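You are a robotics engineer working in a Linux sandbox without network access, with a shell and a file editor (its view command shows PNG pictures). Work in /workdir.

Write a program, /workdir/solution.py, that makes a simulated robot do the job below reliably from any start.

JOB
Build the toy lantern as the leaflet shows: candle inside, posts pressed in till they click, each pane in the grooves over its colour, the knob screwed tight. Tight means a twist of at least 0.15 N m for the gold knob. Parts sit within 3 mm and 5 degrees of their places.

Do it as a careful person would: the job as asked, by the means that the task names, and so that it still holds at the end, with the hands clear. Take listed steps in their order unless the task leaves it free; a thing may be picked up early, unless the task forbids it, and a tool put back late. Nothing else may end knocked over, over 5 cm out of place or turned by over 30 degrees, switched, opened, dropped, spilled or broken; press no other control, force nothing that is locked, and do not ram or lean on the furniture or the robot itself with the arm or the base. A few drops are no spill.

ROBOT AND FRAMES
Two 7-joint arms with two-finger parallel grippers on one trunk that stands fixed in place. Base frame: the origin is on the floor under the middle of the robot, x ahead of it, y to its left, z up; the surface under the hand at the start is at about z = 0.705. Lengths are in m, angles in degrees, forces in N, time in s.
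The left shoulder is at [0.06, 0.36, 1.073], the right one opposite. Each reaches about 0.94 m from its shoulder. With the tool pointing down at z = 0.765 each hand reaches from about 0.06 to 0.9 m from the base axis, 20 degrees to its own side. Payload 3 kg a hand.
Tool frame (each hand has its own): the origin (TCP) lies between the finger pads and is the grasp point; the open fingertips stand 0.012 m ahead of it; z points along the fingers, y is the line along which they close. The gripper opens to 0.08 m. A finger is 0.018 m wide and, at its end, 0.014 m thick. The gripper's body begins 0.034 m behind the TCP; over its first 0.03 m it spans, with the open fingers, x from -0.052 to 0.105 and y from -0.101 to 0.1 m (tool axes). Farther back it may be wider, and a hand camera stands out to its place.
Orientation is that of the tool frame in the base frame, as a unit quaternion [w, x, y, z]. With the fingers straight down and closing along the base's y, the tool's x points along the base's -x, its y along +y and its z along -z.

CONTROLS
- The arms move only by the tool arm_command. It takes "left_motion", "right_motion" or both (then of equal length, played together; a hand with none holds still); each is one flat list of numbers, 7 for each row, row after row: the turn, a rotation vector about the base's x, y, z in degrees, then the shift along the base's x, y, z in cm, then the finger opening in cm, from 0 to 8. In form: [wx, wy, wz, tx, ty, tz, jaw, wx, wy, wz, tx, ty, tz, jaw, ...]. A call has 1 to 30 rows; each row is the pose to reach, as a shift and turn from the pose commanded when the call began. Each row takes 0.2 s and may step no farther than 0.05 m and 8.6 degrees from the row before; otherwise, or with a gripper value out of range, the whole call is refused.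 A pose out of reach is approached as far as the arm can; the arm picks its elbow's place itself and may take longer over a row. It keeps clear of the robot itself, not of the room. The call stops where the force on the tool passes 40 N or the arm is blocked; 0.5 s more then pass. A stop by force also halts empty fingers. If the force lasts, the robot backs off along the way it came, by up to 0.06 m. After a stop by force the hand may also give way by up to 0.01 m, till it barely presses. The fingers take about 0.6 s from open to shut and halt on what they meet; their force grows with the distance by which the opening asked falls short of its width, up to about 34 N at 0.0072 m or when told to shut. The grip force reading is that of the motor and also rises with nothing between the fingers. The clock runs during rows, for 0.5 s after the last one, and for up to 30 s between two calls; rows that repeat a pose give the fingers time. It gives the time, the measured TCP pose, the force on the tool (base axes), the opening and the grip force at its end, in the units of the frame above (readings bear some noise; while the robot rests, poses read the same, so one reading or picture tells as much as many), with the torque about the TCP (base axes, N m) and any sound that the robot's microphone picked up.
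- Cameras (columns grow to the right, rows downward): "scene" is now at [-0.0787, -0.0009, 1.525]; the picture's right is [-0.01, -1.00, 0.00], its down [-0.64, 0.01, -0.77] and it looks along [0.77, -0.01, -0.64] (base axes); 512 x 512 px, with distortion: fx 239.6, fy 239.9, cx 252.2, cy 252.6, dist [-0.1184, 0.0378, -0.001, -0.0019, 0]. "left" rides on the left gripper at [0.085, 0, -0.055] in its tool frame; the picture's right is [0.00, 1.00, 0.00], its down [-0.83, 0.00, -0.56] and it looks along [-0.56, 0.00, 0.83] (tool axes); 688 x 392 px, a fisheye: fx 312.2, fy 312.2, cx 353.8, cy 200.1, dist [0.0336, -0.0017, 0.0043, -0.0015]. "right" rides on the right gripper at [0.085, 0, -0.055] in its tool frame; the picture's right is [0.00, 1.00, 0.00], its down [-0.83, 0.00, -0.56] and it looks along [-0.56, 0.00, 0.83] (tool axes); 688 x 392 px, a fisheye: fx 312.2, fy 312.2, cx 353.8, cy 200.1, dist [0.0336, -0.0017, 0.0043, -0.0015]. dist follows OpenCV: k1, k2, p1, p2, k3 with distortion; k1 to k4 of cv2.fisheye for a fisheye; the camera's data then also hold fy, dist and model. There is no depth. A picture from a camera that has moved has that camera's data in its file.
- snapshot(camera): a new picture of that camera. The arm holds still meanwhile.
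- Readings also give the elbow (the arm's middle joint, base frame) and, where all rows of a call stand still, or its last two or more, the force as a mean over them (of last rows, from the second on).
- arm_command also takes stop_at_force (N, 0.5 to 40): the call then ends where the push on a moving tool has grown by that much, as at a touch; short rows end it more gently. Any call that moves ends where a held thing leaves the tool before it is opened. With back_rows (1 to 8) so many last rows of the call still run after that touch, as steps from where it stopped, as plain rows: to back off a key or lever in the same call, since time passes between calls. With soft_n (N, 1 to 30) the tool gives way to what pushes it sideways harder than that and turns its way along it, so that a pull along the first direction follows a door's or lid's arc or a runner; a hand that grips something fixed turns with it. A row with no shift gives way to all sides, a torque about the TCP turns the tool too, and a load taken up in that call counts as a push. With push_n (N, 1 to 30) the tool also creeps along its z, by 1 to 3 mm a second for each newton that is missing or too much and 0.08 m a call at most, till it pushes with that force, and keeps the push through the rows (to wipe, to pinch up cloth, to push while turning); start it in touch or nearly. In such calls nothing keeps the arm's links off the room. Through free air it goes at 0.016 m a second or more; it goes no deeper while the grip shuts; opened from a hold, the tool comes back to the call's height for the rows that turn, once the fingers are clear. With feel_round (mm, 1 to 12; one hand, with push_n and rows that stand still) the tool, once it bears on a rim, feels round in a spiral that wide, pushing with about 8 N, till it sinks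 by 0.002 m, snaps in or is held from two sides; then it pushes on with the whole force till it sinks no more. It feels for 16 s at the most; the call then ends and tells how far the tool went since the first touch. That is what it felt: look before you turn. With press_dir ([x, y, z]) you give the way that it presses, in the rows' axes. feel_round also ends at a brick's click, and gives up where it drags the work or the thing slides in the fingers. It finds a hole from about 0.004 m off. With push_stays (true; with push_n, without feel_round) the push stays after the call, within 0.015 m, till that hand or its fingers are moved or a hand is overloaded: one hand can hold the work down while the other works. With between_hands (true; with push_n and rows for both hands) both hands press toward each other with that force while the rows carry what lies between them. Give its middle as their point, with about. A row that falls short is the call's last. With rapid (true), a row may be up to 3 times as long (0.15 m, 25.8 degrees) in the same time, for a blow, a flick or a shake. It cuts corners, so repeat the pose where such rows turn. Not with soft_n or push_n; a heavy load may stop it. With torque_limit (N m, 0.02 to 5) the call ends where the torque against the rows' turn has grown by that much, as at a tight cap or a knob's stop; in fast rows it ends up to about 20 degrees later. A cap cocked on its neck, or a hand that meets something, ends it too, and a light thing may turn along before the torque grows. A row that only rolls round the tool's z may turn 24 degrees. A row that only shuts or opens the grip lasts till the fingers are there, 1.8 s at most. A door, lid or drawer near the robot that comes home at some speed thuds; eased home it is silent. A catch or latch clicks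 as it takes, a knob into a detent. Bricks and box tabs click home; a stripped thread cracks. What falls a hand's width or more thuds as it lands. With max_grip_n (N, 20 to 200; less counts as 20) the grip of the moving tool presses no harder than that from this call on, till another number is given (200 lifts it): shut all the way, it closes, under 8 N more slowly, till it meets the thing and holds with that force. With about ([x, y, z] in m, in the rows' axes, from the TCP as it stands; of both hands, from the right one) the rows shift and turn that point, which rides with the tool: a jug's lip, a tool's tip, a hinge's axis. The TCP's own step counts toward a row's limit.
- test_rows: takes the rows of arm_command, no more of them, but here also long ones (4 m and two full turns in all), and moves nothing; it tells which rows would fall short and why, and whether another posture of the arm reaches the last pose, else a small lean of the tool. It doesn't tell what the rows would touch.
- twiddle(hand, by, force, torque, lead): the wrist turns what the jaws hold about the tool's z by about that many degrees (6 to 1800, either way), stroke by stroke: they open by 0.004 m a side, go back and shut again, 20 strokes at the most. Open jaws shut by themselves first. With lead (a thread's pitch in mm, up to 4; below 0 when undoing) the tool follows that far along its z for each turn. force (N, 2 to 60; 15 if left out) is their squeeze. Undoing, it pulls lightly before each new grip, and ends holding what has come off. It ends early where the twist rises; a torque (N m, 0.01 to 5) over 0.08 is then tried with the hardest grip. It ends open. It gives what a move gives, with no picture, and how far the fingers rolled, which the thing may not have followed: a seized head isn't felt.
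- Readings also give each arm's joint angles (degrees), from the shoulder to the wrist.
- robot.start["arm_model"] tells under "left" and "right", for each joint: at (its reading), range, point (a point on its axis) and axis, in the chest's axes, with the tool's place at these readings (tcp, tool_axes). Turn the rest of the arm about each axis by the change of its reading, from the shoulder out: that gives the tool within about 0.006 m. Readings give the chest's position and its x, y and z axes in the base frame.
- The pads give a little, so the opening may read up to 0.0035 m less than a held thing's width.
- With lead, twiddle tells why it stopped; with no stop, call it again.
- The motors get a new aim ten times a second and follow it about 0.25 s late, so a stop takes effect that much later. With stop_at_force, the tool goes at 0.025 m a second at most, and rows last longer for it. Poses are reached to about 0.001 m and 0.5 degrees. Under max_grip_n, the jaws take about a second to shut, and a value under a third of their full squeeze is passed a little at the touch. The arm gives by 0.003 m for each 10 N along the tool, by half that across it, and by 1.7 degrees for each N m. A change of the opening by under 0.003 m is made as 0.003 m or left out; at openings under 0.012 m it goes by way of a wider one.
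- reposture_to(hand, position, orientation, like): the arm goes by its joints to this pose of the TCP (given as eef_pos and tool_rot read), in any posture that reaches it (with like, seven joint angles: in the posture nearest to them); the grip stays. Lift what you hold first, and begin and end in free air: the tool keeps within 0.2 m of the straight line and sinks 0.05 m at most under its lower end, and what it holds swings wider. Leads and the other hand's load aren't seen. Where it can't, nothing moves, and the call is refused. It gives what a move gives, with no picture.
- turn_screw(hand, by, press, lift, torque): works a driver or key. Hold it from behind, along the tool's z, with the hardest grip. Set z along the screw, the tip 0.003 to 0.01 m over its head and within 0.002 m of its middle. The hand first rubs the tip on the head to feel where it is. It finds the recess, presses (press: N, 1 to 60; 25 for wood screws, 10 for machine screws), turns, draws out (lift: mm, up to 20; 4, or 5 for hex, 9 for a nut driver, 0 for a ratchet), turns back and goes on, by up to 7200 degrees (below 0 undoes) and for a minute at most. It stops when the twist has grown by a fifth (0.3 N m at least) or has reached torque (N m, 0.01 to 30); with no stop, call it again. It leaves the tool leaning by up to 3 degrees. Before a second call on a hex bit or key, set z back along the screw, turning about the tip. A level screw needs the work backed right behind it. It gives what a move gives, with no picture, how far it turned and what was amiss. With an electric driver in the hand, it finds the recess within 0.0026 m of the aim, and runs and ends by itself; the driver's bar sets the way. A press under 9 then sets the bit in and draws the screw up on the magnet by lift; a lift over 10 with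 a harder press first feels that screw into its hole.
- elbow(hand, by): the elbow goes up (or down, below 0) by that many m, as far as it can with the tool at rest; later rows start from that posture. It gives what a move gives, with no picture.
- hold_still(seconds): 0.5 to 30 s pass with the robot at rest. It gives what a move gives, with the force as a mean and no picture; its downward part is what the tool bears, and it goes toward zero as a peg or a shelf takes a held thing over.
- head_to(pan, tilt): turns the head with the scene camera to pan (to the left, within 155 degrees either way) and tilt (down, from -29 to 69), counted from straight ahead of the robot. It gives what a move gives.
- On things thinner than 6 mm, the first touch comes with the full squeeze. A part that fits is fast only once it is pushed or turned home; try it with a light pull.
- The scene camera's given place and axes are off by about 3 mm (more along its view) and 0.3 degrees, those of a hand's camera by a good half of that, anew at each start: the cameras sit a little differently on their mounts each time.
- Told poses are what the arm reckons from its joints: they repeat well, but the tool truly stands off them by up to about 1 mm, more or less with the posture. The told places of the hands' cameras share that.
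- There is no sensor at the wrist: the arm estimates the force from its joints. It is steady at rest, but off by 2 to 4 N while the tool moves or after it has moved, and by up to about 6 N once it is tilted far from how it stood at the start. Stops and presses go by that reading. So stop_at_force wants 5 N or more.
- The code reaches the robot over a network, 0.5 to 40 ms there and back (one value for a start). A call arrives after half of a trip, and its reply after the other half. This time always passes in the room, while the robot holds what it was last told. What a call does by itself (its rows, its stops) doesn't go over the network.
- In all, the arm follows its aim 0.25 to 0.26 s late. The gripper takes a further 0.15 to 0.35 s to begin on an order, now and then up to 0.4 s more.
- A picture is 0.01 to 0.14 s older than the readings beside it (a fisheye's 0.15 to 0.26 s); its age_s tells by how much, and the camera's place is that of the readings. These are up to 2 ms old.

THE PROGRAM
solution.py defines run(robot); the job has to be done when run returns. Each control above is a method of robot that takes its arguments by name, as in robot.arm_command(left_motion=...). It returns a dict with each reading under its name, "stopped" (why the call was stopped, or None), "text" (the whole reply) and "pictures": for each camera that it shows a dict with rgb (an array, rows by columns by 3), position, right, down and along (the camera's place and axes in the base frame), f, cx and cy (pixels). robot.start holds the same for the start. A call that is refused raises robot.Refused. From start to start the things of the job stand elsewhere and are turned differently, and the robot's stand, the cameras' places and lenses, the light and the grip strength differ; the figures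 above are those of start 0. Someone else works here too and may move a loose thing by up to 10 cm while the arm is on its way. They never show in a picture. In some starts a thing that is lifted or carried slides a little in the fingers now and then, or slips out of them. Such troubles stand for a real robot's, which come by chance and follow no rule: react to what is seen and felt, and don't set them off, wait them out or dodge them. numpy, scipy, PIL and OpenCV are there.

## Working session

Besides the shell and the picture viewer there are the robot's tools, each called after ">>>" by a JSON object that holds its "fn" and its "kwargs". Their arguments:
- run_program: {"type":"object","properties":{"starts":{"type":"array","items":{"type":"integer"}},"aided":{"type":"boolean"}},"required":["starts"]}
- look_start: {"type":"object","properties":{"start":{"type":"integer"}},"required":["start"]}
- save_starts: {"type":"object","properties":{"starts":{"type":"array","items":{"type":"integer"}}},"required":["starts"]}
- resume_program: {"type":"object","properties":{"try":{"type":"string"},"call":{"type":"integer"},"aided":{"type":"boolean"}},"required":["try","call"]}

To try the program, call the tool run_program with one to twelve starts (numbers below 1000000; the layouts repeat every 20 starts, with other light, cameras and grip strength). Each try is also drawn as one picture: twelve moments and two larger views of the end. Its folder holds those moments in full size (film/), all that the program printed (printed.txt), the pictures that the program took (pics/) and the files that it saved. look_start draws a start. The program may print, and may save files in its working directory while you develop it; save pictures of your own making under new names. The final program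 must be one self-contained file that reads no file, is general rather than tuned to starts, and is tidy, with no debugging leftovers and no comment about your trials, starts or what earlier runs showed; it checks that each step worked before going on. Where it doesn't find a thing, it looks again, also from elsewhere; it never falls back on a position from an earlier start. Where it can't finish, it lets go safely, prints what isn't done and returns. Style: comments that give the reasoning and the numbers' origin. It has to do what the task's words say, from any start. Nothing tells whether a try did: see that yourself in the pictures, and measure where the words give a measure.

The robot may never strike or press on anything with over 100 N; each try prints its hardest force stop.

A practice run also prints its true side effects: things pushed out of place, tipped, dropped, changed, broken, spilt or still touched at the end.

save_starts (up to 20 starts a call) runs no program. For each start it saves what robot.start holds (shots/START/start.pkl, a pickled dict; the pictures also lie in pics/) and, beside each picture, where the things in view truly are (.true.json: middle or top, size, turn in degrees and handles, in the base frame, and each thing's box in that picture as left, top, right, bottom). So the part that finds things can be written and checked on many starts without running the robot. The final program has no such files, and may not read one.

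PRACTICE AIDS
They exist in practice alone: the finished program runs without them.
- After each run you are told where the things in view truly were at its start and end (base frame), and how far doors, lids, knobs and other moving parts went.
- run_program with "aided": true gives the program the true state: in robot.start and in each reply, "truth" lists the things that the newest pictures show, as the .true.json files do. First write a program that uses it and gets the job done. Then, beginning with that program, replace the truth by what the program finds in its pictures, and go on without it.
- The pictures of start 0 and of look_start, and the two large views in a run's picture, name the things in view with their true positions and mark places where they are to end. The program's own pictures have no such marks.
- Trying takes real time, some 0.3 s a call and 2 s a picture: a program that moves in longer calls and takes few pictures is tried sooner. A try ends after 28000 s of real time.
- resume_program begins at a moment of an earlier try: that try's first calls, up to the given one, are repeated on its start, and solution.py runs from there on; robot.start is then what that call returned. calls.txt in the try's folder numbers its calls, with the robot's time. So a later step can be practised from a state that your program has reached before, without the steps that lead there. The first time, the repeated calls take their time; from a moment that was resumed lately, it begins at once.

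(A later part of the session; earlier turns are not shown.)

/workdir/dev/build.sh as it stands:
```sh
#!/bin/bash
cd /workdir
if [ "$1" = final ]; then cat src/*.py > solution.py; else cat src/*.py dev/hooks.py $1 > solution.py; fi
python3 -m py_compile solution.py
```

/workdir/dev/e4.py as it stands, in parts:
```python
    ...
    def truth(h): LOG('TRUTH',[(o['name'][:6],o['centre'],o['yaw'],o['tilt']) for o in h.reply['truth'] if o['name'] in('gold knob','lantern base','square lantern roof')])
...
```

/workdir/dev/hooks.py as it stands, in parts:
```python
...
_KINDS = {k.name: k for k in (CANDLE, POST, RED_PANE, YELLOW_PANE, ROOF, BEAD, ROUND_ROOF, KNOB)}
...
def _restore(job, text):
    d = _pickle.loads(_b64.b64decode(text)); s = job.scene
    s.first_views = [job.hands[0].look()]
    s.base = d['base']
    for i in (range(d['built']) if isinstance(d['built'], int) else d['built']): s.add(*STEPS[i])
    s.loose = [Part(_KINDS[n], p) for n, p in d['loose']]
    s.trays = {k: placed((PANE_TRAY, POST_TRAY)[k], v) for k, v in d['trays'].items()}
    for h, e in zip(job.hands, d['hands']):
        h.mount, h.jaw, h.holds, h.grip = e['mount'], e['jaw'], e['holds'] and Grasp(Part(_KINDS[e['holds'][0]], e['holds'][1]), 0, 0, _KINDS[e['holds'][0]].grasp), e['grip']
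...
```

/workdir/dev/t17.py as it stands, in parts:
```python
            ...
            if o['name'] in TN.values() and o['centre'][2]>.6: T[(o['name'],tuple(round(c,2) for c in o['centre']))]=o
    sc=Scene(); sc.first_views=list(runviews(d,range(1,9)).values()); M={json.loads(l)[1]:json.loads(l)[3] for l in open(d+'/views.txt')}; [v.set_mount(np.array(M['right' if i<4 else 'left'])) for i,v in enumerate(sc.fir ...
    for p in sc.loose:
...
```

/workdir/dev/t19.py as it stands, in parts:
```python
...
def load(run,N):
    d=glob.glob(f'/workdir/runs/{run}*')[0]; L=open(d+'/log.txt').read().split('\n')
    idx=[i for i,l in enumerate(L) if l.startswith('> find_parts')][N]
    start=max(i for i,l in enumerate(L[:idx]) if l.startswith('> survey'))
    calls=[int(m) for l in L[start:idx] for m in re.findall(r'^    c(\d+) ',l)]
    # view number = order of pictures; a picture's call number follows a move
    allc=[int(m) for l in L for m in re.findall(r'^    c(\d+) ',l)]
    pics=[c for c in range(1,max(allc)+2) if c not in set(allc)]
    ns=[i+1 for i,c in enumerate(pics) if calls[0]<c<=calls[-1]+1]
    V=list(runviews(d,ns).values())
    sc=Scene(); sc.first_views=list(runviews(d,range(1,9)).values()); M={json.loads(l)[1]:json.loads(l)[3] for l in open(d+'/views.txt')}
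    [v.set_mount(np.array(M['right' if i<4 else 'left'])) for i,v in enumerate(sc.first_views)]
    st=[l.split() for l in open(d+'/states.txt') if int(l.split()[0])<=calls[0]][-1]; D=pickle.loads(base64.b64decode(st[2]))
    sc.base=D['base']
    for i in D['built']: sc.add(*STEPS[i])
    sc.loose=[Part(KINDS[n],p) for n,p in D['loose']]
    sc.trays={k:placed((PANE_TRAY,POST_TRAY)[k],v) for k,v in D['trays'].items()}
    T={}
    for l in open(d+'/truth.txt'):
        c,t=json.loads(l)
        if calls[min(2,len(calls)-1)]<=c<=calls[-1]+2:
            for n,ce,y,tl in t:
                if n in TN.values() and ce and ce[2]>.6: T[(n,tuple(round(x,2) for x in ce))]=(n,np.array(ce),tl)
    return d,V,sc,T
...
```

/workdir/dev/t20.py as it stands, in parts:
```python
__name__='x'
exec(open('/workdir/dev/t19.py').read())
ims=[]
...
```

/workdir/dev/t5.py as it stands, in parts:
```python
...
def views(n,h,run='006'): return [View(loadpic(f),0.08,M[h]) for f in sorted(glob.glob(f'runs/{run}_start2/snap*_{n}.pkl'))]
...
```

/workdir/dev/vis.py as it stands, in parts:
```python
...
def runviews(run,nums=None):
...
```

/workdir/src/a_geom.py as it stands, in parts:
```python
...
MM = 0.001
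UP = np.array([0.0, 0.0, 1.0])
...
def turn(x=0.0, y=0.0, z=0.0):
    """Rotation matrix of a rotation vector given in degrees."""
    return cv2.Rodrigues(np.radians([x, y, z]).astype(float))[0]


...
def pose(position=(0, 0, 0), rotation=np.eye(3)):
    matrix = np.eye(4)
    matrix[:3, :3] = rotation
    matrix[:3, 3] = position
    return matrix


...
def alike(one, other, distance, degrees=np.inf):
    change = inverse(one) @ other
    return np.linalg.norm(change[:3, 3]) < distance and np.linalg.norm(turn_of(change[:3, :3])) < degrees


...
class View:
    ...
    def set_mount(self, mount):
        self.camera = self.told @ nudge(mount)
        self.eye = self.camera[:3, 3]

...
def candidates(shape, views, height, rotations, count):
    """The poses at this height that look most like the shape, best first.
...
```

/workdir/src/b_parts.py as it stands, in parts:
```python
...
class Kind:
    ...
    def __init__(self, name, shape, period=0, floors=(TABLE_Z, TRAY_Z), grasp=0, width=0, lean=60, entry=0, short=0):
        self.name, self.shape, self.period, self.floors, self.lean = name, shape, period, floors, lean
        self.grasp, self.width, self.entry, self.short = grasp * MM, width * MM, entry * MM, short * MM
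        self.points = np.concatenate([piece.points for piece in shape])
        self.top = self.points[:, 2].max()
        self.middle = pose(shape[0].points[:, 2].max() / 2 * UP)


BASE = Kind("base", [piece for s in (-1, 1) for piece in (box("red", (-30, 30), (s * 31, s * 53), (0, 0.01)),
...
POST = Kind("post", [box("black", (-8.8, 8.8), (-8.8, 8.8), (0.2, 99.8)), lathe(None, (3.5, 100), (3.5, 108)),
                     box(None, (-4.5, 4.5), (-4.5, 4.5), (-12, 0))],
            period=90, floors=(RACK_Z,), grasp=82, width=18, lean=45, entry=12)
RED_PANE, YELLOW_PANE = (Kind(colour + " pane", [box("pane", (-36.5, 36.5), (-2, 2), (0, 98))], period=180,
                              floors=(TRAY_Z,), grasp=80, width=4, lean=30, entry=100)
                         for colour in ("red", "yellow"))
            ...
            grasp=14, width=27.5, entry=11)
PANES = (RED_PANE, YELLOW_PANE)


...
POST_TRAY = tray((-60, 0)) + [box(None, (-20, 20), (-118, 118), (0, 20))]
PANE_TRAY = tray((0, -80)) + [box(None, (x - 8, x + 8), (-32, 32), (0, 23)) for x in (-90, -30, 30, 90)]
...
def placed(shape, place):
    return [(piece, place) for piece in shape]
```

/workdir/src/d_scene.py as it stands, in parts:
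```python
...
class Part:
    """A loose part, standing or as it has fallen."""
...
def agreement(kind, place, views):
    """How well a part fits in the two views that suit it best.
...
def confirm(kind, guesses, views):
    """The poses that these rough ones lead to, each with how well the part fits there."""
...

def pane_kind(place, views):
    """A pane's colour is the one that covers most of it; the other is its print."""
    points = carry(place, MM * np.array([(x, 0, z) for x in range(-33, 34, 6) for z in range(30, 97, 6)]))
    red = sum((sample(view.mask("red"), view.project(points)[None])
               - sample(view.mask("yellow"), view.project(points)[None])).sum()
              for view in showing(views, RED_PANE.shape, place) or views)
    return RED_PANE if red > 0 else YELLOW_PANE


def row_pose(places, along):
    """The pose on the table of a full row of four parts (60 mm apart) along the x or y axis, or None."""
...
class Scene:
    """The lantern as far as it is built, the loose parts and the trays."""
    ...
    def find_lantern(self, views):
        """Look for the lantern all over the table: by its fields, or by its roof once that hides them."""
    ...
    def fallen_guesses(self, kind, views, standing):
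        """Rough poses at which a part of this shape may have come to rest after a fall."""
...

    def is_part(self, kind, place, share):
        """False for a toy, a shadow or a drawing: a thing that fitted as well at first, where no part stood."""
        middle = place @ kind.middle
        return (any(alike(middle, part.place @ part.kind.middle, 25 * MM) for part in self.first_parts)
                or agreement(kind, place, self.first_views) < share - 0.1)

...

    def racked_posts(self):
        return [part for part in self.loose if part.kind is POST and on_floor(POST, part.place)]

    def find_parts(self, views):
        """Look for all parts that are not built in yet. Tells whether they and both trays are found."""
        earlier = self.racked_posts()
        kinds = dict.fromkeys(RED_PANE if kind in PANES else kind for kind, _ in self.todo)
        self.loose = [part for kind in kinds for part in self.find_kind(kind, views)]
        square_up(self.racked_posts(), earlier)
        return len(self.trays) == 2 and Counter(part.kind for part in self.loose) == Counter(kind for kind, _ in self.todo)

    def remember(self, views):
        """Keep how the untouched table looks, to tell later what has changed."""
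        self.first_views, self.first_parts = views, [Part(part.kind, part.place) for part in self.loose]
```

```bash
cd /workdir && python3 - <<'EOF'
p='src/d_scene.py'; s=open(p).read()
old=s[s.index('    def is_part(self, kind, place, share):'):s.index('    def racked_posts(self):')]
new='''    def sift(self, kind, guesses, views):
        """The places, with their fit, where these guesses lead to what can be a part.

        A thing that fitted as well before anything was touched, where no part stood, is a toy, a shadow
        or a drawing."""
        first = [part.place for part in self.first_parts if part.kind in kind.twins]
        built = [self.base @ place for each, place in self.built if each in kind.twins]
        return [(place, share) for place, share in confirm(kind, guesses, views)
                if share > 0.5 and not among(kind, place, built)
                and (among(kind, place, first) or agreement(kind, place, self.first_views) < share - 0.1)]

    def find_kind(self, kind, views):
        """As many parts of this shape as are still needed. Fallen ones are sought where too few are seen to stand."""
        count = sum(each in kind.twins for each, _ in self.todo)
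        rotations = [turn(z=yaw) for yaw in range(0, max(kind.period, 1), 10)]
        results = self.sift(kind, candidates(kind.shape, views, np.mean(kind.floors), rotations, 20), views)
        standing = best_places(kind, results, 0)
        if self.first_views and len(best_places(kind, results, 0.85)) < count:
            results += self.sift(kind, self.fallen_guesses(kind, views, standing), views)
        places = best_places(kind, results, 0.62 if kind.period else 0.72)[:count]  # a circle is easily matched
        if count == 4 and not self.first_views:  # four in a row are in their rack, even if one is hard to see
            along, tray_shape = (1, POST_TRAY) if kind is POST else (0, PANE_TRAY)
            rows = [four for four in itertools.combinations(standing, 4) if row_pose(four, along) is not None]
            if rows:
                places, self.trays[along] = rows[0], placed(tray_shape, row_pose(rows[0], along))
        return [Part(pane_kind(place, views) if kind in PANES else kind, place) for place in places]

'''
s=s.replace(old,new)
s=s.replace('''def pane_kind(place, views):''','''def among(kind, place, places):
    return any(alike(place @ kind.middle, other @ kind.middle, 25 * MM) for other in places)


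def best_places(kind, results, least):
    """The places that fit better than this, best first, each thing once."""
    places = []
    for place, share in sorted(results, key=lambda each: -each[1]):
        if share > least and not among(kind, place, places):
            places.append(place)
    return places


def pane_kind(place, views):''')
s=s.replace("kinds = dict.fromkeys(RED_PANE if kind in PANES else kind for kind, _ in self.todo)","kinds = dict.fromkeys(kind.twins[0] for kind, _ in self.todo)")
open(p,'w').write(s)
p='src/b_parts.py'; s=open(p).read()
s=s.replace('''        self.middle = pose(shape[0].points[:, 2].max() / 2 * UP)
''','''        self.middle = pose(shape[0].points[:, 2].max() / 2 * UP)
        self.twins = (self,)  # the kinds of the same shape
''')
s=s.replace("PANES = (RED_PANE, YELLOW_PANE)\n","PANES = RED_PANE.twins = YELLOW_PANE.twins = (RED_PANE, YELLOW_PANE)\n")
open(p,'w').write(s)
# dev tools
p='dev/t19.py'; s=open(p).read()
s=s.replace("    st=[l.split()","    fv=sc.first_views; sc.first_views=[]; sc.find_lantern(fv); sc.find_parts(fv); sc.remember(fv)\n    st=[l.split()")
open(p,'w').write(s)
p='dev/t17.py'; s=open(p).read()
s=s.replace("t0=time.time(); ok=","fv=sc.first_views; sc.first_views=[]; sc.find_lantern(fv); sc.find_parts(fv); sc.remember(fv); t0=time.time(); ok=")
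open(p,'w').write(s)
open('dev/t24.py','w').write('''# first survey offline: errors against truth
exec(open('/workdir/dev/vis.py').read())
import time
TN={'candle':'toy candle','post':'lantern post','red pane':'red picture pane','yellow pane':'yellow picture pane','square roof':'square lantern roof','bead':'green lantern bead','round roof':'round lantern roof','knob':'gold knob'}
for d in [d for a in sys.argv[1:] for d in sorted(glob.glob(f'/workdir/runs/{a}*'))]:
    V=list(runviews(d,range(1,9)).values()); M={json.loads(l)[1]:json.loads(l)[3] for l in open(d+'/views.txt')}
    [v.set_mount(np.array(M['right' if i<4 else 'left'])) for i,v in enumerate(V)]
    T=[(n,np.array(ce)) for l in open(d+'/truth.txt') for c,t in [json.loads(l)] if c<20 for n,ce,y,tl in t if ce]
    sc=Scene(); t0=time.time(); sc.find_lantern(V); ok=sc.find_parts(V)
    errs=[(round(1000*min([np.linalg.norm(c[:2]-p.place[:2,3]) for n,c in T if n==TN[p.kind.name]] or [9])),p.kind.name) for p in sc.loose]
    print(d[-8:],ok,len(sc.loose),round(time.time()-t0),'s',[e for e in errs if e[0]>3],flush=True)
''')
p='dev/hooks.py'; s=open(p).read()
s=s.replace("    s.loose = [Part(_KINDS[n], p) for n, p in d['loose']]\n","    s.loose = [Part(_KINDS[n], p) for n, p in d['loose']]\n    s.remember(s.first_views)\n")
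open(p,'w').write(s)
EOF
(python3 dev/t24.py 028_ > /tmp/o1 2>&1 &  python3 dev/t24.py 027_ 024_ > /tmp/o2 2>&1; wait); cat /tmp/o1 /tmp/o2
```

```text
start301 True 13 18 s []
start302 True 13 20 s []
start304 True 13 19 s [(4, 'red pane')]
start306 True 13 21 s []
start307 True 13 21 s [(4, 'yellow pane')]
start309 True 13 23 s []
start311 True 13 20 s []
start312 True 13 18 s []
start313 True 13 17 s []
start314 True 13 18 s []
start220 True 13 21 s []
start222 True 13 20 s []
start225 True 13 18 s []
start228 True 13 20 s []
start101 True 13 18 s []
start102 True 13 20 s []
start103 True 13 22 s [(11, 'yellow pane')]
start104 True 13 19 s []
start105 True 13 17 s []
start106 True 13 21 s [(4, 'red pane')]
start107 True 13 20 s []
start119 True 13 17 s [(4, 'red pane')]
```

```bash
cd /workdir && dev/build.sh dev/none.py && cat dev/none.py
```

```text
(no output)
```

>>> {"fn": "run_program", "kwargs": {"starts": [320,323,325,328,330,335,336,337,338,339], "aided": true}}

```text
start 320: the program ran to its end; ended at 668 s after 398 calls; force stops 0; side effects: none; picture: runs/029_start320/film.png
truly, at the start (base frame, m): lantern base middle [0.659, 0.052, 0.72], turned 100.0 degrees; toy candle middle [0.543, 0.009, 0.729], turned -113.0 degrees; red picture pane middle [0.682, -0.16, 0.759], turned -90.0 degrees; yellow picture pane middle [0.622, -0.16, 0.759], turned -90.0 degrees; yellow picture pane middle [0.502, -0.16, 0.759], turned -90.0 degrees; red picture pane middle [0.562, -0.16, 0.759], turned -90.0 degrees; square lantern roof middle [0.534, -0.302, 0.758], turned -90.0 degrees; green lantern bead middle [0.579, 0.422, 0.718], turned 60.0 degrees; round lantern roof middle [0.655, -0.268, 0.724], turned 95.0 degrees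; lantern post middle [0.65, 0.389, 0.774], turned -94.0 degrees; lantern post middle [0.646, 0.329, 0.774], turned -94.0 degrees; lantern post middle [0.642, 0.27, 0.774], turned -94.0 degrees; lantern post middle [0.638, 0.21, 0.774], turned -94.0 degrees; gold knob middle [0.508, 0.363, 0.721], turned 74.0 degrees; tray of lantern panes middle [0.59, -0.24, 0.716], turned -90.0 degrees; blue cylinder block middle [0.808, -0.243, 0.724], turned -73.0 degrees
truly, at the end (base frame, m): lantern base middle [0.66, 0.05, 0.72], turned 93.0 degrees; yellow picture pane middle [0.661, 0.008, 0.778], turned -177.0 degrees; red picture pane middle [0.618, 0.047, 0.778], turned -87.0 degrees; square lantern roof middle [0.659, 0.05, 0.878], turned -87.0 degrees; green lantern bead middle [0.659, 0.051, 0.879], turned 122.0 degrees; round lantern roof middle [0.659, 0.05, 0.901], turned 84.0 degrees; lantern post middle [0.615, 0.089, 0.777], turned 3.0 degrees; lantern post middle [0.62, 0.005, 0.777], turned 3.0 degrees; lantern post middle [0.704, 0.01, 0.777], turned 3.0 degrees; gold knob middle [0.659, 0.05, 0.926], turned 122.0 degrees; tray of lantern posts middle [0.584, 0.304, 0.715], turned -94.0 degrees; tray of lantern panes middle [0.59, -0.24, 0.716], turned -90.0 degrees; glockenspiel mallet middle [0.712, -0.52, 0.713], turned -90.0 degrees
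truly, parts that move: left birch drawer slides from 0 (shut) to 304 (open) mm: 0 at the start, 0 to 0 on the way, 0 at the end; middle birch drawer slides from 0 (shut) to 304 (open) mm: 0 at the start, 0 to 0 on the way, 0 at the end; top grey drawer slides from 0 (shut) to 296 (open) mm: 0 at the start, 0 to 0 on the way, 0 at the end
The lantern is built and its knob is tight.

start 323: the program ran to its end; ended at 689 s after 408 calls; force stops 0; side effects: none; picture: runs/029_start323/film.png
truly, at the start (base frame, m): lantern base middle [0.503, 0.067, 0.72], turned -175.0 degrees; toy candle middle [0.489, 0.554, 0.729], turned 132.0 degrees; red picture pane middle [0.532, -0.16, 0.759], turned -90.0 degrees; yellow picture pane middle [0.472, -0.16, 0.759], turned -90.0 degrees; yellow picture pane middle [0.352, -0.16, 0.759], turned -90.0 degrees; red picture pane middle [0.412, -0.16, 0.759], turned -90.0 degrees; square lantern roof middle [0.384, -0.302, 0.758], turned -90.0 degrees; green lantern bead middle [0.318, 0.538, 0.713], turned 21.0 degrees; round lantern roof middle [0.52, -0.295, 0.724], turned -90.0 degrees; lantern post middle [0.505, 0.43, 0.774], turned -90.0 degrees; lantern post middle [0.505, 0.37, 0.774], turned -90.0 degrees; lantern post middle [0.505, 0.31, 0.774], turned -90.0 degrees; lantern post middle [0.505, 0.25, 0.774], turned -90.0 degrees; gold knob middle [0.286, 0.226, 0.716], turned 52.0 degrees; lantern leaflet middle [0.773, 0.245, 0.838], turned -95.0 degrees; blue stacking ring middle [0.635, -0.12, 0.714], turned -90.0 degrees
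truly, at the end (base frame, m): lantern base middle [0.503, 0.071, 0.72], turned 165.0 degrees; red picture pane middle [0.493, 0.03, 0.778], turned 165.0 degrees; yellow picture pane middle [0.462, 0.082, 0.778], turned -105.0 degrees; square lantern roof middle [0.503, 0.071, 0.878], turned -105.0 degrees; green lantern bead middle [0.503, 0.071, 0.879], turned 67.0 degrees; round lantern roof middle [0.503, 0.071, 0.901], turned -111.0 degrees; lantern post middle [0.452, 0.041, 0.777], turned -15.0 degrees; lantern post middle [0.533, 0.019, 0.777], turned -15.0 degrees; lantern post middle [0.474, 0.122, 0.777], turned -105.0 degrees; gold knob middle [0.503, 0.071, 0.926], turned 51.0 degrees; tray of lantern posts middle [0.445, 0.34, 0.715], turned -90.0 degrees; glockenspiel mallet middle [0.562, -0.52, 0.713], turned -90.0 degrees; green hexagon block middle [0.658, -0.349, 0.724], turned -39.0 degrees; tray of lantern panes middle [0.438, -0.24, 0.716], turned -90.0 degrees; toy glockenspiel middle [0.65, -0.52, 0.718], turned -90.0 degrees; yellow triangle block middle [0.685, -0.293, 0.724], turned -56.0 degrees
truly, parts that move: shape sorter lid turns from 0 (shut) to 115 (open) degrees: -0 at the start, -0 to -0 on the way, -0 at the end; left birch drawer slides from 0 (shut) to 304 (open) mm: 0 at the start, 0 to 0 on the way, 0 at the end; top grey drawer slides from 0 (shut) to 296 (open) mm: 0 at the start, 0 to 0 on the way, 0 at the end; middle birch drawer slides from 0 (shut) to 304 (open) mm: 0 at the start, 0 to 0 on the way, 0 at the end
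The lantern is built and its knob is tight.

start 325: the program ran to its end; ended at 652 s after 399 calls; force stops 0; side effects: none; picture: runs/029_start325/film.png
truly, at the start (base frame, m): lantern base middle [0.568, -0.129, 0.72], turned -128.0 degrees; toy candle middle [0.39, 0.248, 0.729], turned -144.0 degrees; red picture pane middle [0.632, -0.31, 0.759], turned -90.0 degrees; yellow picture pane middle [0.572, -0.31, 0.759], turned -90.0 degrees; yellow picture pane middle [0.452, -0.31, 0.759], turned -90.0 degrees; red picture pane middle [0.512, -0.31, 0.759], turned -90.0 degrees; square lantern roof middle [0.484, -0.452, 0.758], turned -90.0 degrees; green lantern bead middle [0.434, -0.062, 0.713], turned 51.0 degrees; round lantern roof middle [0.605, -0.415, 0.724], turned 98.0 degrees; lantern post middle [0.614, 0.261, 0.774], turned -91.0 degrees; lantern post middle [0.613, 0.201, 0.774], turned -91.0 degrees; lantern post middle [0.612, 0.141, 0.774], turned -91.0 degrees; lantern post middle [0.61, 0.081, 0.774], turned -91.0 degrees; gold knob middle [0.386, 0.133, 0.716], turned -147.0 degrees; lantern leaflet middle [0.852, 0.08, 0.838], turned -87.0 degrees; tray of lantern posts middle [0.552, 0.172, 0.715], turned -91.0 degrees
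truly, at the end (base frame, m): lantern base middle [0.567, -0.125, 0.72], turned -130.0 degrees; red picture pane middle [0.535, -0.098, 0.778], turned -130.0 degrees; yellow picture pane middle [0.54, -0.157, 0.778], turned 140.0 degrees; square lantern roof middle [0.568, -0.126, 0.878], turned -40.0 degrees; round lantern roof middle [0.567, -0.126, 0.901], turned 87.0 degrees; lantern post middle [0.572, -0.185, 0.777], turned -40.0 degrees; lantern post middle [0.562, -0.066, 0.777], turned -40.0 degrees; lantern post middle [0.508, -0.13, 0.777], turned -130.0 degrees; gold knob middle [0.568, -0.126, 0.926], turned -129.0 degrees; tray of lantern panes middle [0.539, -0.39, 0.716], turned -90.0 degrees; tray of lantern posts middle [0.552, 0.172, 0.715], turned -91.0 degrees; blue cylinder block middle [0.758, -0.393, 0.724], turned -73.0 degrees; green hexagon block middle [0.758, -0.499, 0.724], turned -39.0 degrees; yellow triangle block middle [0.785, -0.443, 0.724], turned -56.0 degrees; middle birch drawer middle [0.531, -0.478, 0.591], slid to 0.0 (shut 0.0, open 0.304); blue stacking ring middle [0.735, -0.27, 0.714], turned -90.0 degrees
truly, parts that move: left birch drawer slides from 0 (shut) to 304 (open) mm: 0 at the start, 0 to 0 on the way, 0 at the end; top grey drawer slides from 0 (shut) to 296 (open) mm: 0 at the start, 0 to 0 on the way, 0 at the end; middle birch drawer slides from 0 (shut) to 304 (open) mm: 0 at the start, 0 to 0 on the way, 0 at the end
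The lantern is built and its knob is tight.

start 328: the program ran to its end; ended at 712 s after 421 calls; force stops 0; side effects: none; picture: runs/029_start328/film.png
truly, at the start (base frame, m): lantern base middle [0.603, -0.046, 0.72], turned 29.0 degrees; toy candle middle [0.513, 0.317, 0.734], turned 29.0 degrees; red picture pane middle [0.632, -0.26, 0.759], turned -90.0 degrees; yellow picture pane middle [0.572, -0.26, 0.759], turned -90.0 degrees; yellow picture pane middle [0.452, -0.26, 0.759], turned -90.0 degrees; red picture pane middle [0.512, -0.26, 0.759], turned -90.0 degrees; square lantern roof middle [0.484, -0.402, 0.758], turned -90.0 degrees; green lantern bead middle [0.451, -0.047, 0.713], turned -166.0 degrees; round lantern roof middle [0.62, -0.395, 0.724], turned -90.0 degrees; lantern post middle [0.605, 0.33, 0.774], turned -90.0 degrees; lantern post middle [0.605, 0.27, 0.774], turned -90.0 degrees; lantern post middle [0.605, 0.21, 0.774], turned -90.0 degrees; lantern post middle [0.605, 0.15, 0.774], turned -90.0 degrees; gold knob middle [0.55, 0.42, 0.716], turned 53.0 degrees; tray of lantern posts middle [0.545, 0.24, 0.715], turned -90.0 degrees; lantern leaflet middle [0.819, 0.142, 0.838], turned -90.0 degrees
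truly, at the end (base frame, m): lantern base middle [0.603, -0.045, 0.72], turned 28.0 degrees; red picture pane middle [0.583, -0.008, 0.778], turned -152.0 degrees; yellow picture pane middle [0.566, -0.065, 0.778], turned 118.0 degrees; red picture pane middle [0.622, -0.082, 0.778], turned -152.0 degrees; square lantern roof middle [0.604, -0.045, 0.878], turned -61.0 degrees; round lantern roof middle [0.604, -0.045, 0.901], turned -84.0 degrees; lantern post middle [0.586, -0.102, 0.777], turned -62.0 degrees; lantern post middle [0.66, -0.062, 0.777], turned -62.0 degrees; lantern post middle [0.62, 0.012, 0.777], turned -62.0 degrees; lantern post middle [0.546, -0.027, 0.777], turned -152.0 degrees; gold knob middle [0.604, -0.045, 0.926], turned 157.0 degrees; tray of lantern panes middle [0.539, -0.34, 0.716], turned -90.0 degrees; tray of lantern posts middle [0.545, 0.24, 0.715], turned -90.0 degrees; green hexagon block middle [0.758, -0.449, 0.724], turned -39.0 degrees; blue cylinder block middle [0.758, -0.343, 0.724], turned -73.0 degrees; glockenspiel mallet middle [0.662, -0.62, 0.713], turned -90.0 degrees
truly, parts that move: left birch drawer slides from 0 (shut) to 304 (open) mm: 0 at the start, 0 to 0 on the way, 0 at the end; top grey drawer slides from 0 (shut) to 296 (open) mm: 0 at the start, 0 to 0 on the way, 0 at the end; middle birch drawer slides from 0 (shut) to 304 (open) mm: 0 at the start, 0 to 0 on the way, 0 at the end
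The lantern is built and its knob is tight.

start 330: the program ran to its end; ended at 649 s after 392 calls; force stops 0; side effects: none; picture: runs/029_start330/film.png
truly, at the start (base frame, m): lantern base middle [0.648, 0.028, 0.72], turned -163.0 degrees; toy candle middle [0.526, 0.502, 0.729], turned -174.0 degrees; red picture pane middle [0.682, -0.21, 0.759], turned -90.0 degrees; yellow picture pane middle [0.622, -0.21, 0.759], turned -90.0 degrees; yellow picture pane middle [0.502, -0.21, 0.759], turned -90.0 degrees; red picture pane middle [0.562, -0.21, 0.759], turned -90.0 degrees; square lantern roof middle [0.534, -0.352, 0.758], turned -90.0 degrees; green lantern bead middle [0.591, 0.488, 0.713], turned 19.0 degrees; round lantern roof middle [0.677, -0.337, 0.724], turned -49.0 degrees; lantern post middle [0.646, 0.376, 0.774], turned -88.0 degrees; lantern post middle [0.648, 0.316, 0.774], turned -88.0 degrees; lantern post middle [0.65, 0.256, 0.774], turned -88.0 degrees; lantern post middle [0.652, 0.196, 0.774], turned -88.0 degrees; gold knob middle [0.48, 0.363, 0.721], turned -130.0 degrees; tray of lantern panes middle [0.59, -0.29, 0.716], turned -90.0 degrees; tray of lantern posts middle [0.589, 0.284, 0.715], turned -88.0 degrees
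truly, at the end (base frame, m): lantern base middle [0.649, 0.028, 0.72], turned -165.0 degrees; yellow picture pane middle [0.609, 0.017, 0.778], turned -75.0 degrees; red picture pane middle [0.66, -0.013, 0.778], turned -166.0 degrees; square lantern roof middle [0.649, 0.028, 0.878], turned -75.0 degrees; green lantern bead middle [0.65, 0.027, 0.879], turned 19.0 degrees; round lantern roof middle [0.65, 0.028, 0.901], turned -37.0 degrees; lantern post middle [0.619, -0.024, 0.777], turned 15.0 degrees; lantern post middle [0.7, -0.003, 0.777], turned 14.0 degrees; lantern post middle [0.598, 0.058, 0.777], turned -76.0 degrees; gold knob middle [0.649, 0.028, 0.926], turned -109.0 degrees; tray of lantern panes middle [0.589, -0.29, 0.716], turned -90.0 degrees; tray of lantern posts middle [0.589, 0.284, 0.715], turned -88.0 degrees; glockenspiel mallet middle [0.712, -0.57, 0.713], turned -90.0 degrees; middle birch drawer middle [0.581, -0.378, 0.591], slid to 0.0 (shut 0.0, open 0.304)
truly, parts that move: left birch drawer slides from 0 (shut) to 304 (open) mm: 0 at the start, 0 to 0 on the way, 0 at the end; top grey drawer slides from 0 (shut) to 296 (open) mm: 0 at the start, 0 to 0 on the way, 0 at the end; middle birch drawer slides from 0 (shut) to 304 (open) mm: 0 at the start, 0 to 0 on the way, 0 at the end
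The lantern is built and its knob is tight.

start 335: the program ran to its end; ended at 657 s after 399 calls; force stops 0; side effects: none; picture: runs/029_start335/film.png
truly, at the start (base frame, m): lantern base middle [0.505, -0.109, 0.72], turned -35.0 degrees; toy candle middle [0.349, -0.131, 0.729], turned -10.0 degrees; red picture pane middle [0.582, -0.31, 0.759], turned -90.0 degrees; yellow picture pane middle [0.522, -0.31, 0.759], turned -90.0 degrees; yellow picture pane middle [0.402, -0.31, 0.759], turned -90.0 degrees; red picture pane middle [0.462, -0.31, 0.759], turned -90.0 degrees; square lantern roof middle [0.434, -0.452, 0.758], turned -90.0 degrees; green lantern bead middle [0.373, 0.369, 0.713], turned 128.0 degrees; round lantern roof middle [0.57, -0.445, 0.724], turned -90.0 degrees; lantern post middle [0.542, 0.257, 0.774], turned -86.0 degrees; lantern post middle [0.546, 0.197, 0.774], turned -86.0 degrees; lantern post middle [0.551, 0.137, 0.774], turned -86.0 degrees; lantern post middle [0.555, 0.077, 0.774], turned -86.0 degrees; gold knob middle [0.408, 0.185, 0.721], turned -20.0 degrees; tray of lantern panes middle [0.49, -0.39, 0.716], turned -90.0 degrees; tray of lantern posts middle [0.489, 0.163, 0.715], turned -86.0 degrees
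truly, at the end (base frame, m): lantern base middle [0.502, -0.109, 0.72], turned -40.0 degrees; red picture pane middle [0.474, -0.14, 0.778], turned 140.0 degrees; yellow picture pane middle [0.469, -0.081, 0.778], turned -130.0 degrees; yellow picture pane middle [0.533, -0.136, 0.778], turned -130.0 degrees; square lantern roof middle [0.502, -0.108, 0.878], turned -40.0 degrees; round lantern roof middle [0.503, -0.109, 0.901], turned -92.0 degrees; lantern post middle [0.443, -0.114, 0.777], turned -40.0 degrees; lantern post middle [0.507, -0.168, 0.777], turned -40.0 degrees; lantern post middle [0.561, -0.104, 0.777], turned -40.0 degrees; lantern post middle [0.497, -0.049, 0.777], turned -130.0 degrees; gold knob middle [0.502, -0.108, 0.926], turned 36.0 degrees; tray of lantern panes middle [0.489, -0.39, 0.716], turned -90.0 degrees; blue cylinder block middle [0.708, -0.393, 0.724], turned -73.0 degrees; green hexagon block middle [0.708, -0.499, 0.724], turned -39.0 degrees; yellow triangle block middle [0.735, -0.443, 0.724], turned -56.0 degrees; tray of lantern posts middle [0.489, 0.163, 0.715], turned -86.0 degrees
truly, parts that move: shape sorter lid turns from 0 (shut) to 115 (open) degrees: -0 at the start, -0 to -0 on the way, -0 at the end; left birch drawer slides from 0 (shut) to 304 (open) mm: 0 at the start, 0 to 0 on the way, 0 at the end; top grey drawer slides from 0 (shut) to 296 (open) mm: 0 at the start, 0 to 0 on the way, 0 at the end; middle birch drawer slides from 0 (shut) to 304 (open) mm: 0 at the start, 0 to 0 on the way, 0 at the end
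The lantern is built and its knob is tight.

start 336: the program ran to its end; ended at 647 s after 388 calls; force stops 0; side effects: none; picture: runs/029_start336/film.png
truly, at the start (base frame, m): lantern base middle [0.489, 0.038, 0.72], turned 100.0 degrees; toy candle middle [0.427, 0.42, 0.734], turned -61.0 degrees; red picture pane middle [0.532, -0.16, 0.759], turned -90.0 degrees; yellow picture pane middle [0.472, -0.16, 0.759], turned -90.0 degrees; yellow picture pane middle [0.352, -0.16, 0.759], turned -90.0 degrees; red picture pane middle [0.412, -0.16, 0.759], turned -90.0 degrees; square lantern roof middle [0.384, -0.302, 0.758], turned -90.0 degrees; green lantern bead middle [0.329, 0.441, 0.718], turned 60.0 degrees; round lantern roof middle [0.503, -0.317, 0.724], turned 88.0 degrees; lantern post middle [0.505, 0.43, 0.774], turned -90.0 degrees; lantern post middle [0.505, 0.37, 0.774], turned -90.0 degrees; lantern post middle [0.505, 0.31, 0.774], turned -90.0 degrees; lantern post middle [0.505, 0.25, 0.774], turned -90.0 degrees; gold knob middle [0.339, 0.071, 0.716], turned -163.0 degrees; lantern leaflet middle [0.746, 0.26, 0.838], turned -95.0 degrees; blue stacking ring middle [0.635, -0.12, 0.714], turned -90.0 degrees
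truly, at the end (base frame, m): lantern base middle [0.491, 0.038, 0.72], turned 98.0 degrees; red picture pane middle [0.45, 0.032, 0.778], turned -82.0 degrees; yellow picture pane middle [0.497, -0.004, 0.778], turned -172.0 degrees; square lantern roof middle [0.492, 0.038, 0.878], turned -81.0 degrees; green lantern bead middle [0.492, 0.038, 0.879], turned 37.0 degrees; round lantern roof middle [0.492, 0.038, 0.901], turned 91.0 degrees; lantern post middle [0.443, 0.074, 0.777], turned 9.0 degrees; lantern post middle [0.456, -0.01, 0.777], turned 8.0 degrees; lantern post middle [0.539, 0.003, 0.777], turned 8.0 degrees; gold knob middle [0.492, 0.038, 0.926], turned -121.0 degrees; tray of lantern posts middle [0.445, 0.34, 0.715], turned -90.0 degrees; glockenspiel mallet middle [0.562, -0.52, 0.713], turned -90.0 degrees; green hexagon block middle [0.658, -0.349, 0.724], turned -39.0 degrees; tray of lantern panes middle [0.44, -0.24, 0.716], turned -90.0 degrees; toy glockenspiel middle [0.65, -0.52, 0.718], turned -90.0 degrees; yellow triangle block middle [0.685, -0.293, 0.724], turned -56.0 degrees
truly, parts that move: shape sorter lid turns from 0 (shut) to 115 (open) degrees: -0 at the start, -0 to -0 on the way, -0 at the end; left birch drawer slides from 0 (shut) to 304 (open) mm: 0 at the start, 0 to 0 on the way, 0 at the end; top grey drawer slides from 0 (shut) to 296 (open) mm: 0 at the start, 0 to 0 on the way, 0 at the end; middle birch drawer slides from 0 (shut) to 304 (open) mm: 0 at the start, 0 to 0 on the way, 0 at the end
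The lantern is built and its knob is tight.

start 337: the program ran to its end; ended at 745 s after 402 calls; force stops 0; side effects: none; picture: runs/029_start337/film.png
truly, at the start (base frame, m): lantern base middle [0.606, -0.069, 0.72], turned 123.0 degrees; toy candle middle [0.528, 0.167, 0.734], turned 19.0 degrees; red picture pane middle [0.633, -0.254, 0.759], turned -93.0 degrees; yellow picture pane middle [0.573, -0.251, 0.759], turned -93.0 degrees; yellow picture pane middle [0.453, -0.245, 0.759], turned -93.0 degrees; red picture pane middle [0.513, -0.248, 0.759], turned -93.0 degrees; square lantern roof middle [0.479, -0.389, 0.758], turned -93.0 degrees; green lantern bead middle [0.43, 0.115, 0.718], turned 108.0 degrees; round lantern roof middle [0.623, -0.36, 0.724], turned -109.0 degrees; lantern post middle [0.609, 0.321, 0.774], turned -93.0 degrees; lantern post middle [0.605, 0.261, 0.774], turned -93.0 degrees; lantern post middle [0.602, 0.202, 0.774], turned -93.0 degrees; lantern post middle [0.598, 0.142, 0.774], turned -93.0 degrees; gold knob middle [0.43, 0.309, 0.721], turned -167.0 degrees; tray of lantern posts middle [0.543, 0.235, 0.715], turned -93.0 degrees; tray of lantern panes middle [0.538, -0.329, 0.716], turned -93.0 degrees
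truly, at the end (base frame, m): lantern base middle [0.607, -0.069, 0.72], turned 123.0 degrees; yellow picture pane middle [0.584, -0.034, 0.778], turned -147.0 degrees; yellow picture pane middle [0.629, -0.104, 0.778], turned -147.0 degrees; red picture pane middle [0.572, -0.091, 0.778], turned 123.0 degrees; square lantern roof middle [0.608, -0.069, 0.878], turned -57.0 degrees; green lantern bead middle [0.43, 0.115, 0.718], turned 108.0 degrees; round lantern roof middle [0.624, -0.36, 0.724], turned -109.0 degrees; lantern post middle [0.549, -0.057, 0.777], turned -57.0 degrees; lantern post middle [0.595, -0.127, 0.777], turned -56.0 degrees; lantern post middle [0.665, -0.081, 0.777], turned -56.0 degrees; lantern post middle [0.619, -0.011, 0.777], turned -146.0 degrees; gold knob middle [0.431, 0.309, 0.721], turned -167.0 degrees; tray of lantern panes middle [0.538, -0.33, 0.716], turned -93.0 degrees; tray of lantern posts middle [0.543, 0.235, 0.715], turned -93.0 degrees; green hexagon block middle [0.758, -0.449, 0.724], turned -39.0 degrees; blue cylinder block middle [0.758, -0.343, 0.724], turned -73.0 degrees
truly, parts that move: left birch drawer slides from 0 (shut) to 304 (open) mm: 0 at the start, 0 to 0 on the way, 0 at the end; top grey drawer slides from 0 (shut) to 296 (open) mm: 0 at the start, 0 to 0 on the way, 0 at the end; middle birch drawer slides from 0 (shut) to 304 (open) mm: 0 at the start, 0 to 0 on the way, 0 at the end; shape sorter lid turns from 0 (shut) to 115 (open) degrees: -0 at the start, -0 to -0 on the way, -0 at the end
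Not finished: no bead could be found and picked up. Not built in: bead, round roof, knob.

start 338: the program ran to its end; ended at 745 s after 442 calls; force stops 0; side effects: none; picture: runs/029_start338/film.png
truly, at the start (base frame, m): lantern base middle [0.618, -0.101, 0.72], turned 105.0 degrees; toy candle middle [0.507, 0.155, 0.734], turned -32.0 degrees; red picture pane middle [0.682, -0.31, 0.759], turned -90.0 degrees; yellow picture pane middle [0.622, -0.31, 0.759], turned -90.0 degrees; yellow picture pane middle [0.502, -0.31, 0.759], turned -90.0 degrees; red picture pane middle [0.562, -0.31, 0.759], turned -90.0 degrees; square lantern roof middle [0.534, -0.452, 0.758], turned -90.0 degrees; green lantern bead middle [0.507, -0.163, 0.713], turned 27.0 degrees; round lantern roof middle [0.655, -0.418, 0.724], turned 93.0 degrees; lantern post middle [0.655, 0.28, 0.774], turned -90.0 degrees; lantern post middle [0.655, 0.22, 0.774], turned -90.0 degrees; lantern post middle [0.655, 0.16, 0.774], turned -90.0 degrees; lantern post middle [0.655, 0.1, 0.774], turned -90.0 degrees; gold knob middle [0.436, 0.204, 0.716], turned 91.0 degrees; tray of lantern posts middle [0.595, 0.19, 0.715], turned -90.0 degrees; tray of lantern panes middle [0.59, -0.39, 0.716], turned -90.0 degrees
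truly, at the end (base frame, m): lantern base middle [0.628, -0.101, 0.72], turned 96.0 degrees; yellow picture pane middle [0.633, -0.143, 0.778], turned -174.0 degrees; red picture pane middle [0.586, -0.106, 0.778], turned -84.0 degrees; square lantern roof middle [0.628, -0.1, 0.878], turned -84.0 degrees; round lantern roof middle [0.628, -0.1, 0.901], turned 88.0 degrees; lantern post middle [0.582, -0.064, 0.777], turned 5.0 degrees; lantern post middle [0.59, -0.147, 0.777], turned 6.0 degrees; lantern post middle [0.674, -0.139, 0.777], turned -174.0 degrees; gold knob middle [0.628, -0.1, 0.926], turned 99.0 degrees; tray of lantern panes middle [0.59, -0.39, 0.716], turned -90.0 degrees; tray of lantern posts middle [0.595, 0.19, 0.715], turned -90.0 degrees; middle birch drawer middle [0.581, -0.478, 0.591], slid to 0.0 (shut 0.0, open 0.304)
truly, parts that move: left birch drawer slides from 0 (shut) to 304 (open) mm: 0 at the start, 0 to 0 on the way, 0 at the end; top grey drawer slides from 0 (shut) to 296 (open) mm: 0 at the start, 0 to 0 on the way, 0 at the end; middle birch drawer slides from 0 (shut) to 304 (open) mm: 0 at the start, 0 to 0 on the way, 0 at the end
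The lantern is built and its knob is tight.

start 339: the program ran to its end; ended at 736 s after 420 calls; force stops 0; side effects: none; picture: runs/029_start339/film.png
truly, at the start (base frame, m): lantern base middle [0.716, -0.075, 0.72], turned 7.0 degrees; toy candle middle [0.588, -0.059, 0.729], turned 53.0 degrees; red picture pane middle [0.734, -0.25, 0.759], turned -91.0 degrees; yellow picture pane middle [0.674, -0.249, 0.759], turned -91.0 degrees; yellow picture pane middle [0.554, -0.248, 0.759], turned -91.0 degrees; red picture pane middle [0.614, -0.249, 0.759], turned -91.0 degrees; square lantern roof middle [0.584, -0.39, 0.758], turned -91.0 degrees; green lantern bead middle [0.625, 0.319, 0.718], turned -30.0 degrees; round lantern roof middle [0.72, -0.385, 0.724], turned -91.0 degrees; lantern post middle [0.705, 0.33, 0.774], turned -90.0 degrees; lantern post middle [0.705, 0.27, 0.774], turned -90.0 degrees; lantern post middle [0.705, 0.21, 0.774], turned -90.0 degrees; lantern post middle [0.705, 0.15, 0.774], turned -90.0 degrees; gold knob middle [0.528, 0.176, 0.721], turned 91.0 degrees; tray of lantern panes middle [0.641, -0.329, 0.716], turned -91.0 degrees; tray of lantern posts middle [0.645, 0.24, 0.715], turned -90.0 degrees
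truly, at the end (base frame, m): lantern base middle [0.721, -0.073, 0.72], turned 6.0 degrees; red picture pane middle [0.717, -0.031, 0.778], turned -174.0 degrees; yellow picture pane middle [0.679, -0.078, 0.778], turned -84.0 degrees; red picture pane middle [0.725, -0.115, 0.778], turned -174.0 degrees; square lantern roof middle [0.72, -0.074, 0.878], turned -84.0 degrees; green lantern bead middle [0.72, -0.074, 0.879], turned -25.0 degrees; round lantern roof middle [0.72, -0.073, 0.901], turned -136.0 degrees; lantern post middle [0.683, -0.12, 0.777], turned 6.0 degrees; lantern post middle [0.758, -0.027, 0.777], turned 6.0 degrees; lantern post middle [0.674, -0.036, 0.777], turned -84.0 degrees; lantern post middle [0.767, -0.111, 0.777], turned -84.0 degrees; gold knob middle [0.72, -0.074, 0.926], turned -91.0 degrees; tray of lantern panes middle [0.643, -0.329, 0.716], turned -91.0 degrees; tray of lantern posts middle [0.648, 0.24, 0.715], turned -90.0 degrees
truly, parts that move: left birch drawer slides from 0 (shut) to 304 (open) mm: 0 at the start, 0 to 0 on the way, 0 at the end; top grey drawer slides from 0 (shut) to 296 (open) mm: 0 at the start, 0 to 0 on the way, 0 at the end; middle birch drawer slides from 0 (shut) to 304 (open) mm: 0 at the start, 0 to 0 on the way, 0 at the end
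The lantern is built and its knob is tight.
```

```bash
cd /workdir && cp -r src old/src_029 && grep -n "find_parts\|^> build_in\|^> fetch\|^> sight\|^< sight" runs/029_start337/log.txt | cut -c1-400 | tail -30; python3 dev/brief.py -q 029_start338 029_start339 029_start328 029_start323 | cut -c1-220
```

```text
339:> sight right yellow pane
347:< sight True 
380:> build_in yellow pane 
381:> fetch yellow pane 
382:> sight right yellow pane
390:< sight True 
423:> build_in square roof 
424:> fetch square roof 
425:> sight right square roof
433:< sight True 
465:> build_in bead 
466:> fetch bead 
478:> find_parts 
479:< find_parts True bead[430.4 113.8 710.1 0.0 0.0 0.0] round roof[623.6 -359.7 709.6 0.0 0.0 0.0] knob[429.9 308.2 710.2 0.0 0.0 0.0] trays 2
492:> find_parts 
493:< find_parts True bead[430.7 114.4 710.1 0.0 0.0 0.0] round roof[624.1 -361.5 706.5 0.0 0.0 0.0] knob[430.7 309.2 710.3 0.0 0.0 0.0] trays 2
507:> find_parts 
508:< find_parts True bead[430.2 114.6 710.4 0.0 0.0 0.0] round roof[623.5 -359.9 709.3 0.0 0.0 0.0] knob[430.3 308.5 710.3 0.0 0.0 0.0] trays 2
521:> find_parts 
522:< find_parts True bead[430.3 113.7 710.1 0.0 0.0 0.0] round roof[623.8 -359.9 709.4 0.0 0.0 0.0] knob[430.1 308.2 710.3 0.0 0.0 0.0] trays 2
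535:> find_parts 
536:< find_parts True bead[430.8 114.2 710.1 0.0 0.0 0.0] round roof[623.2 -360.4 709.5 0.0 0.0 0.0] knob[431.0 309.2 710.3 0.0 0.0 0.0] trays 2
550:> find_parts 
551:< find_parts True bead[430.1 114.5 710.2 0.0 0.0 0.0] round roof[623.7 -360.0 709.2 0.0 0.0 0.0] knob[429.6 308.5 710.2 0.0 0.0 0.0] trays 2
564:> find_parts 
565:< find_parts True bead[430.4 113.8 710.2 0.0 0.0 0.0] round roof[623.8 -359.9 709.7 0.0 0.0 0.0] knob[430.0 308.5 710.3 0.0 0.0 0.0] trays 2
578:> find_parts 
579:< find_parts True bead[430.9 114.4 710.1 0.0 0.0 0.0] round roof[623.2 -360.1 709.5 0.0 0.0 0.0] knob[430.9 309.2 710.3 0.0 0.0 0.0] trays 2
593:> find_parts 
594:< find_parts True bead[430.6 114.4 710.4 0.0 0.0 0.0] round roof[623.8 -359.8 709.6 0.0 0.0 0.0] knob[430.1 308.3 710.3 0.0 0.0 0.0] trays 2
== 029_start338
post         0.94 0.97 | [-2,1,34]2 [-2,-2,33]2 [-2,0,34]2 [-2,-1,34]0 | -0.1
post         0.94 0.95 | [-1,1,34]0 [-1,-1,33]0 [1,0,33]1 | -0.1, FEEL
round roof   1.00 1.00 1.00 1.00 | [1,0,42]0 [0,0,18]0 [0,0,22]0 | 0.2, SURVEY, SLIP
knob         1.00 0.91 | [-1,0,4]0 [1,0,3]0 [-1,-1,3]0 [0,1,3]0 [1,-1,2]0 [1,1,2]0 [0,0,4]0 [-2,0,4]0 [0,0,3]0 [2,0,3]0 [0,0,3]0 [2,0,4 | enter False, holds_fast True, -0.2, FEEL
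== 029_start339
post         0.98 0.98 | [18,0,33]1 | 0.0, FEEL
post         0.92 0.90 | [9,0,34]0 | -0.1, FEEL
post         0.95 0.95 | [0,0,34]0 | -0.3, FEEL
bead         1.00 0.96 | [3,1,10]0 [4,-1,9]0 | 0.1, FEEL
knob         1.00 0.73 0.97 0.87 | [0,0,2]0 [1,1,0]0 | grip False, find_lantern False [719., 0.0, FEEL, SURVEY
== 029_start328
post         0.98 0.97 | [-1,0,33]0 | -0.2, FEEL
post         0.95 0.94 | [0,0,34]1 | -0.2, FEEL
post         0.96 0.96 | [0,0,34]0 | -0.1, FEEL
post         0.98 0.98 | [0,0,34]0 | -0.0, FEEL
square roof  0.93 0.48 0.93 0.93 | [-1,0,21]0 | sight False, -0.0, SURVEY
knob         0.87 0.72 | [0,0,3]0 [0,-1,0]0 [1,1,-1]0 | 0.2, FEEL
== 029_start323
post         0.99 0.98 | [-1,0,35]0 | 0.1, FEEL
post         0.98 0.98 | [-2,0,34]0 | 0.1, FEEL
knob         0.85 0.86 | [-1,0,5]0 [1,0,5]0 [-1,0,5]0 [1,-1,3]0 [-1,0,4]0 | 9.5, 0.2, FEEL
```

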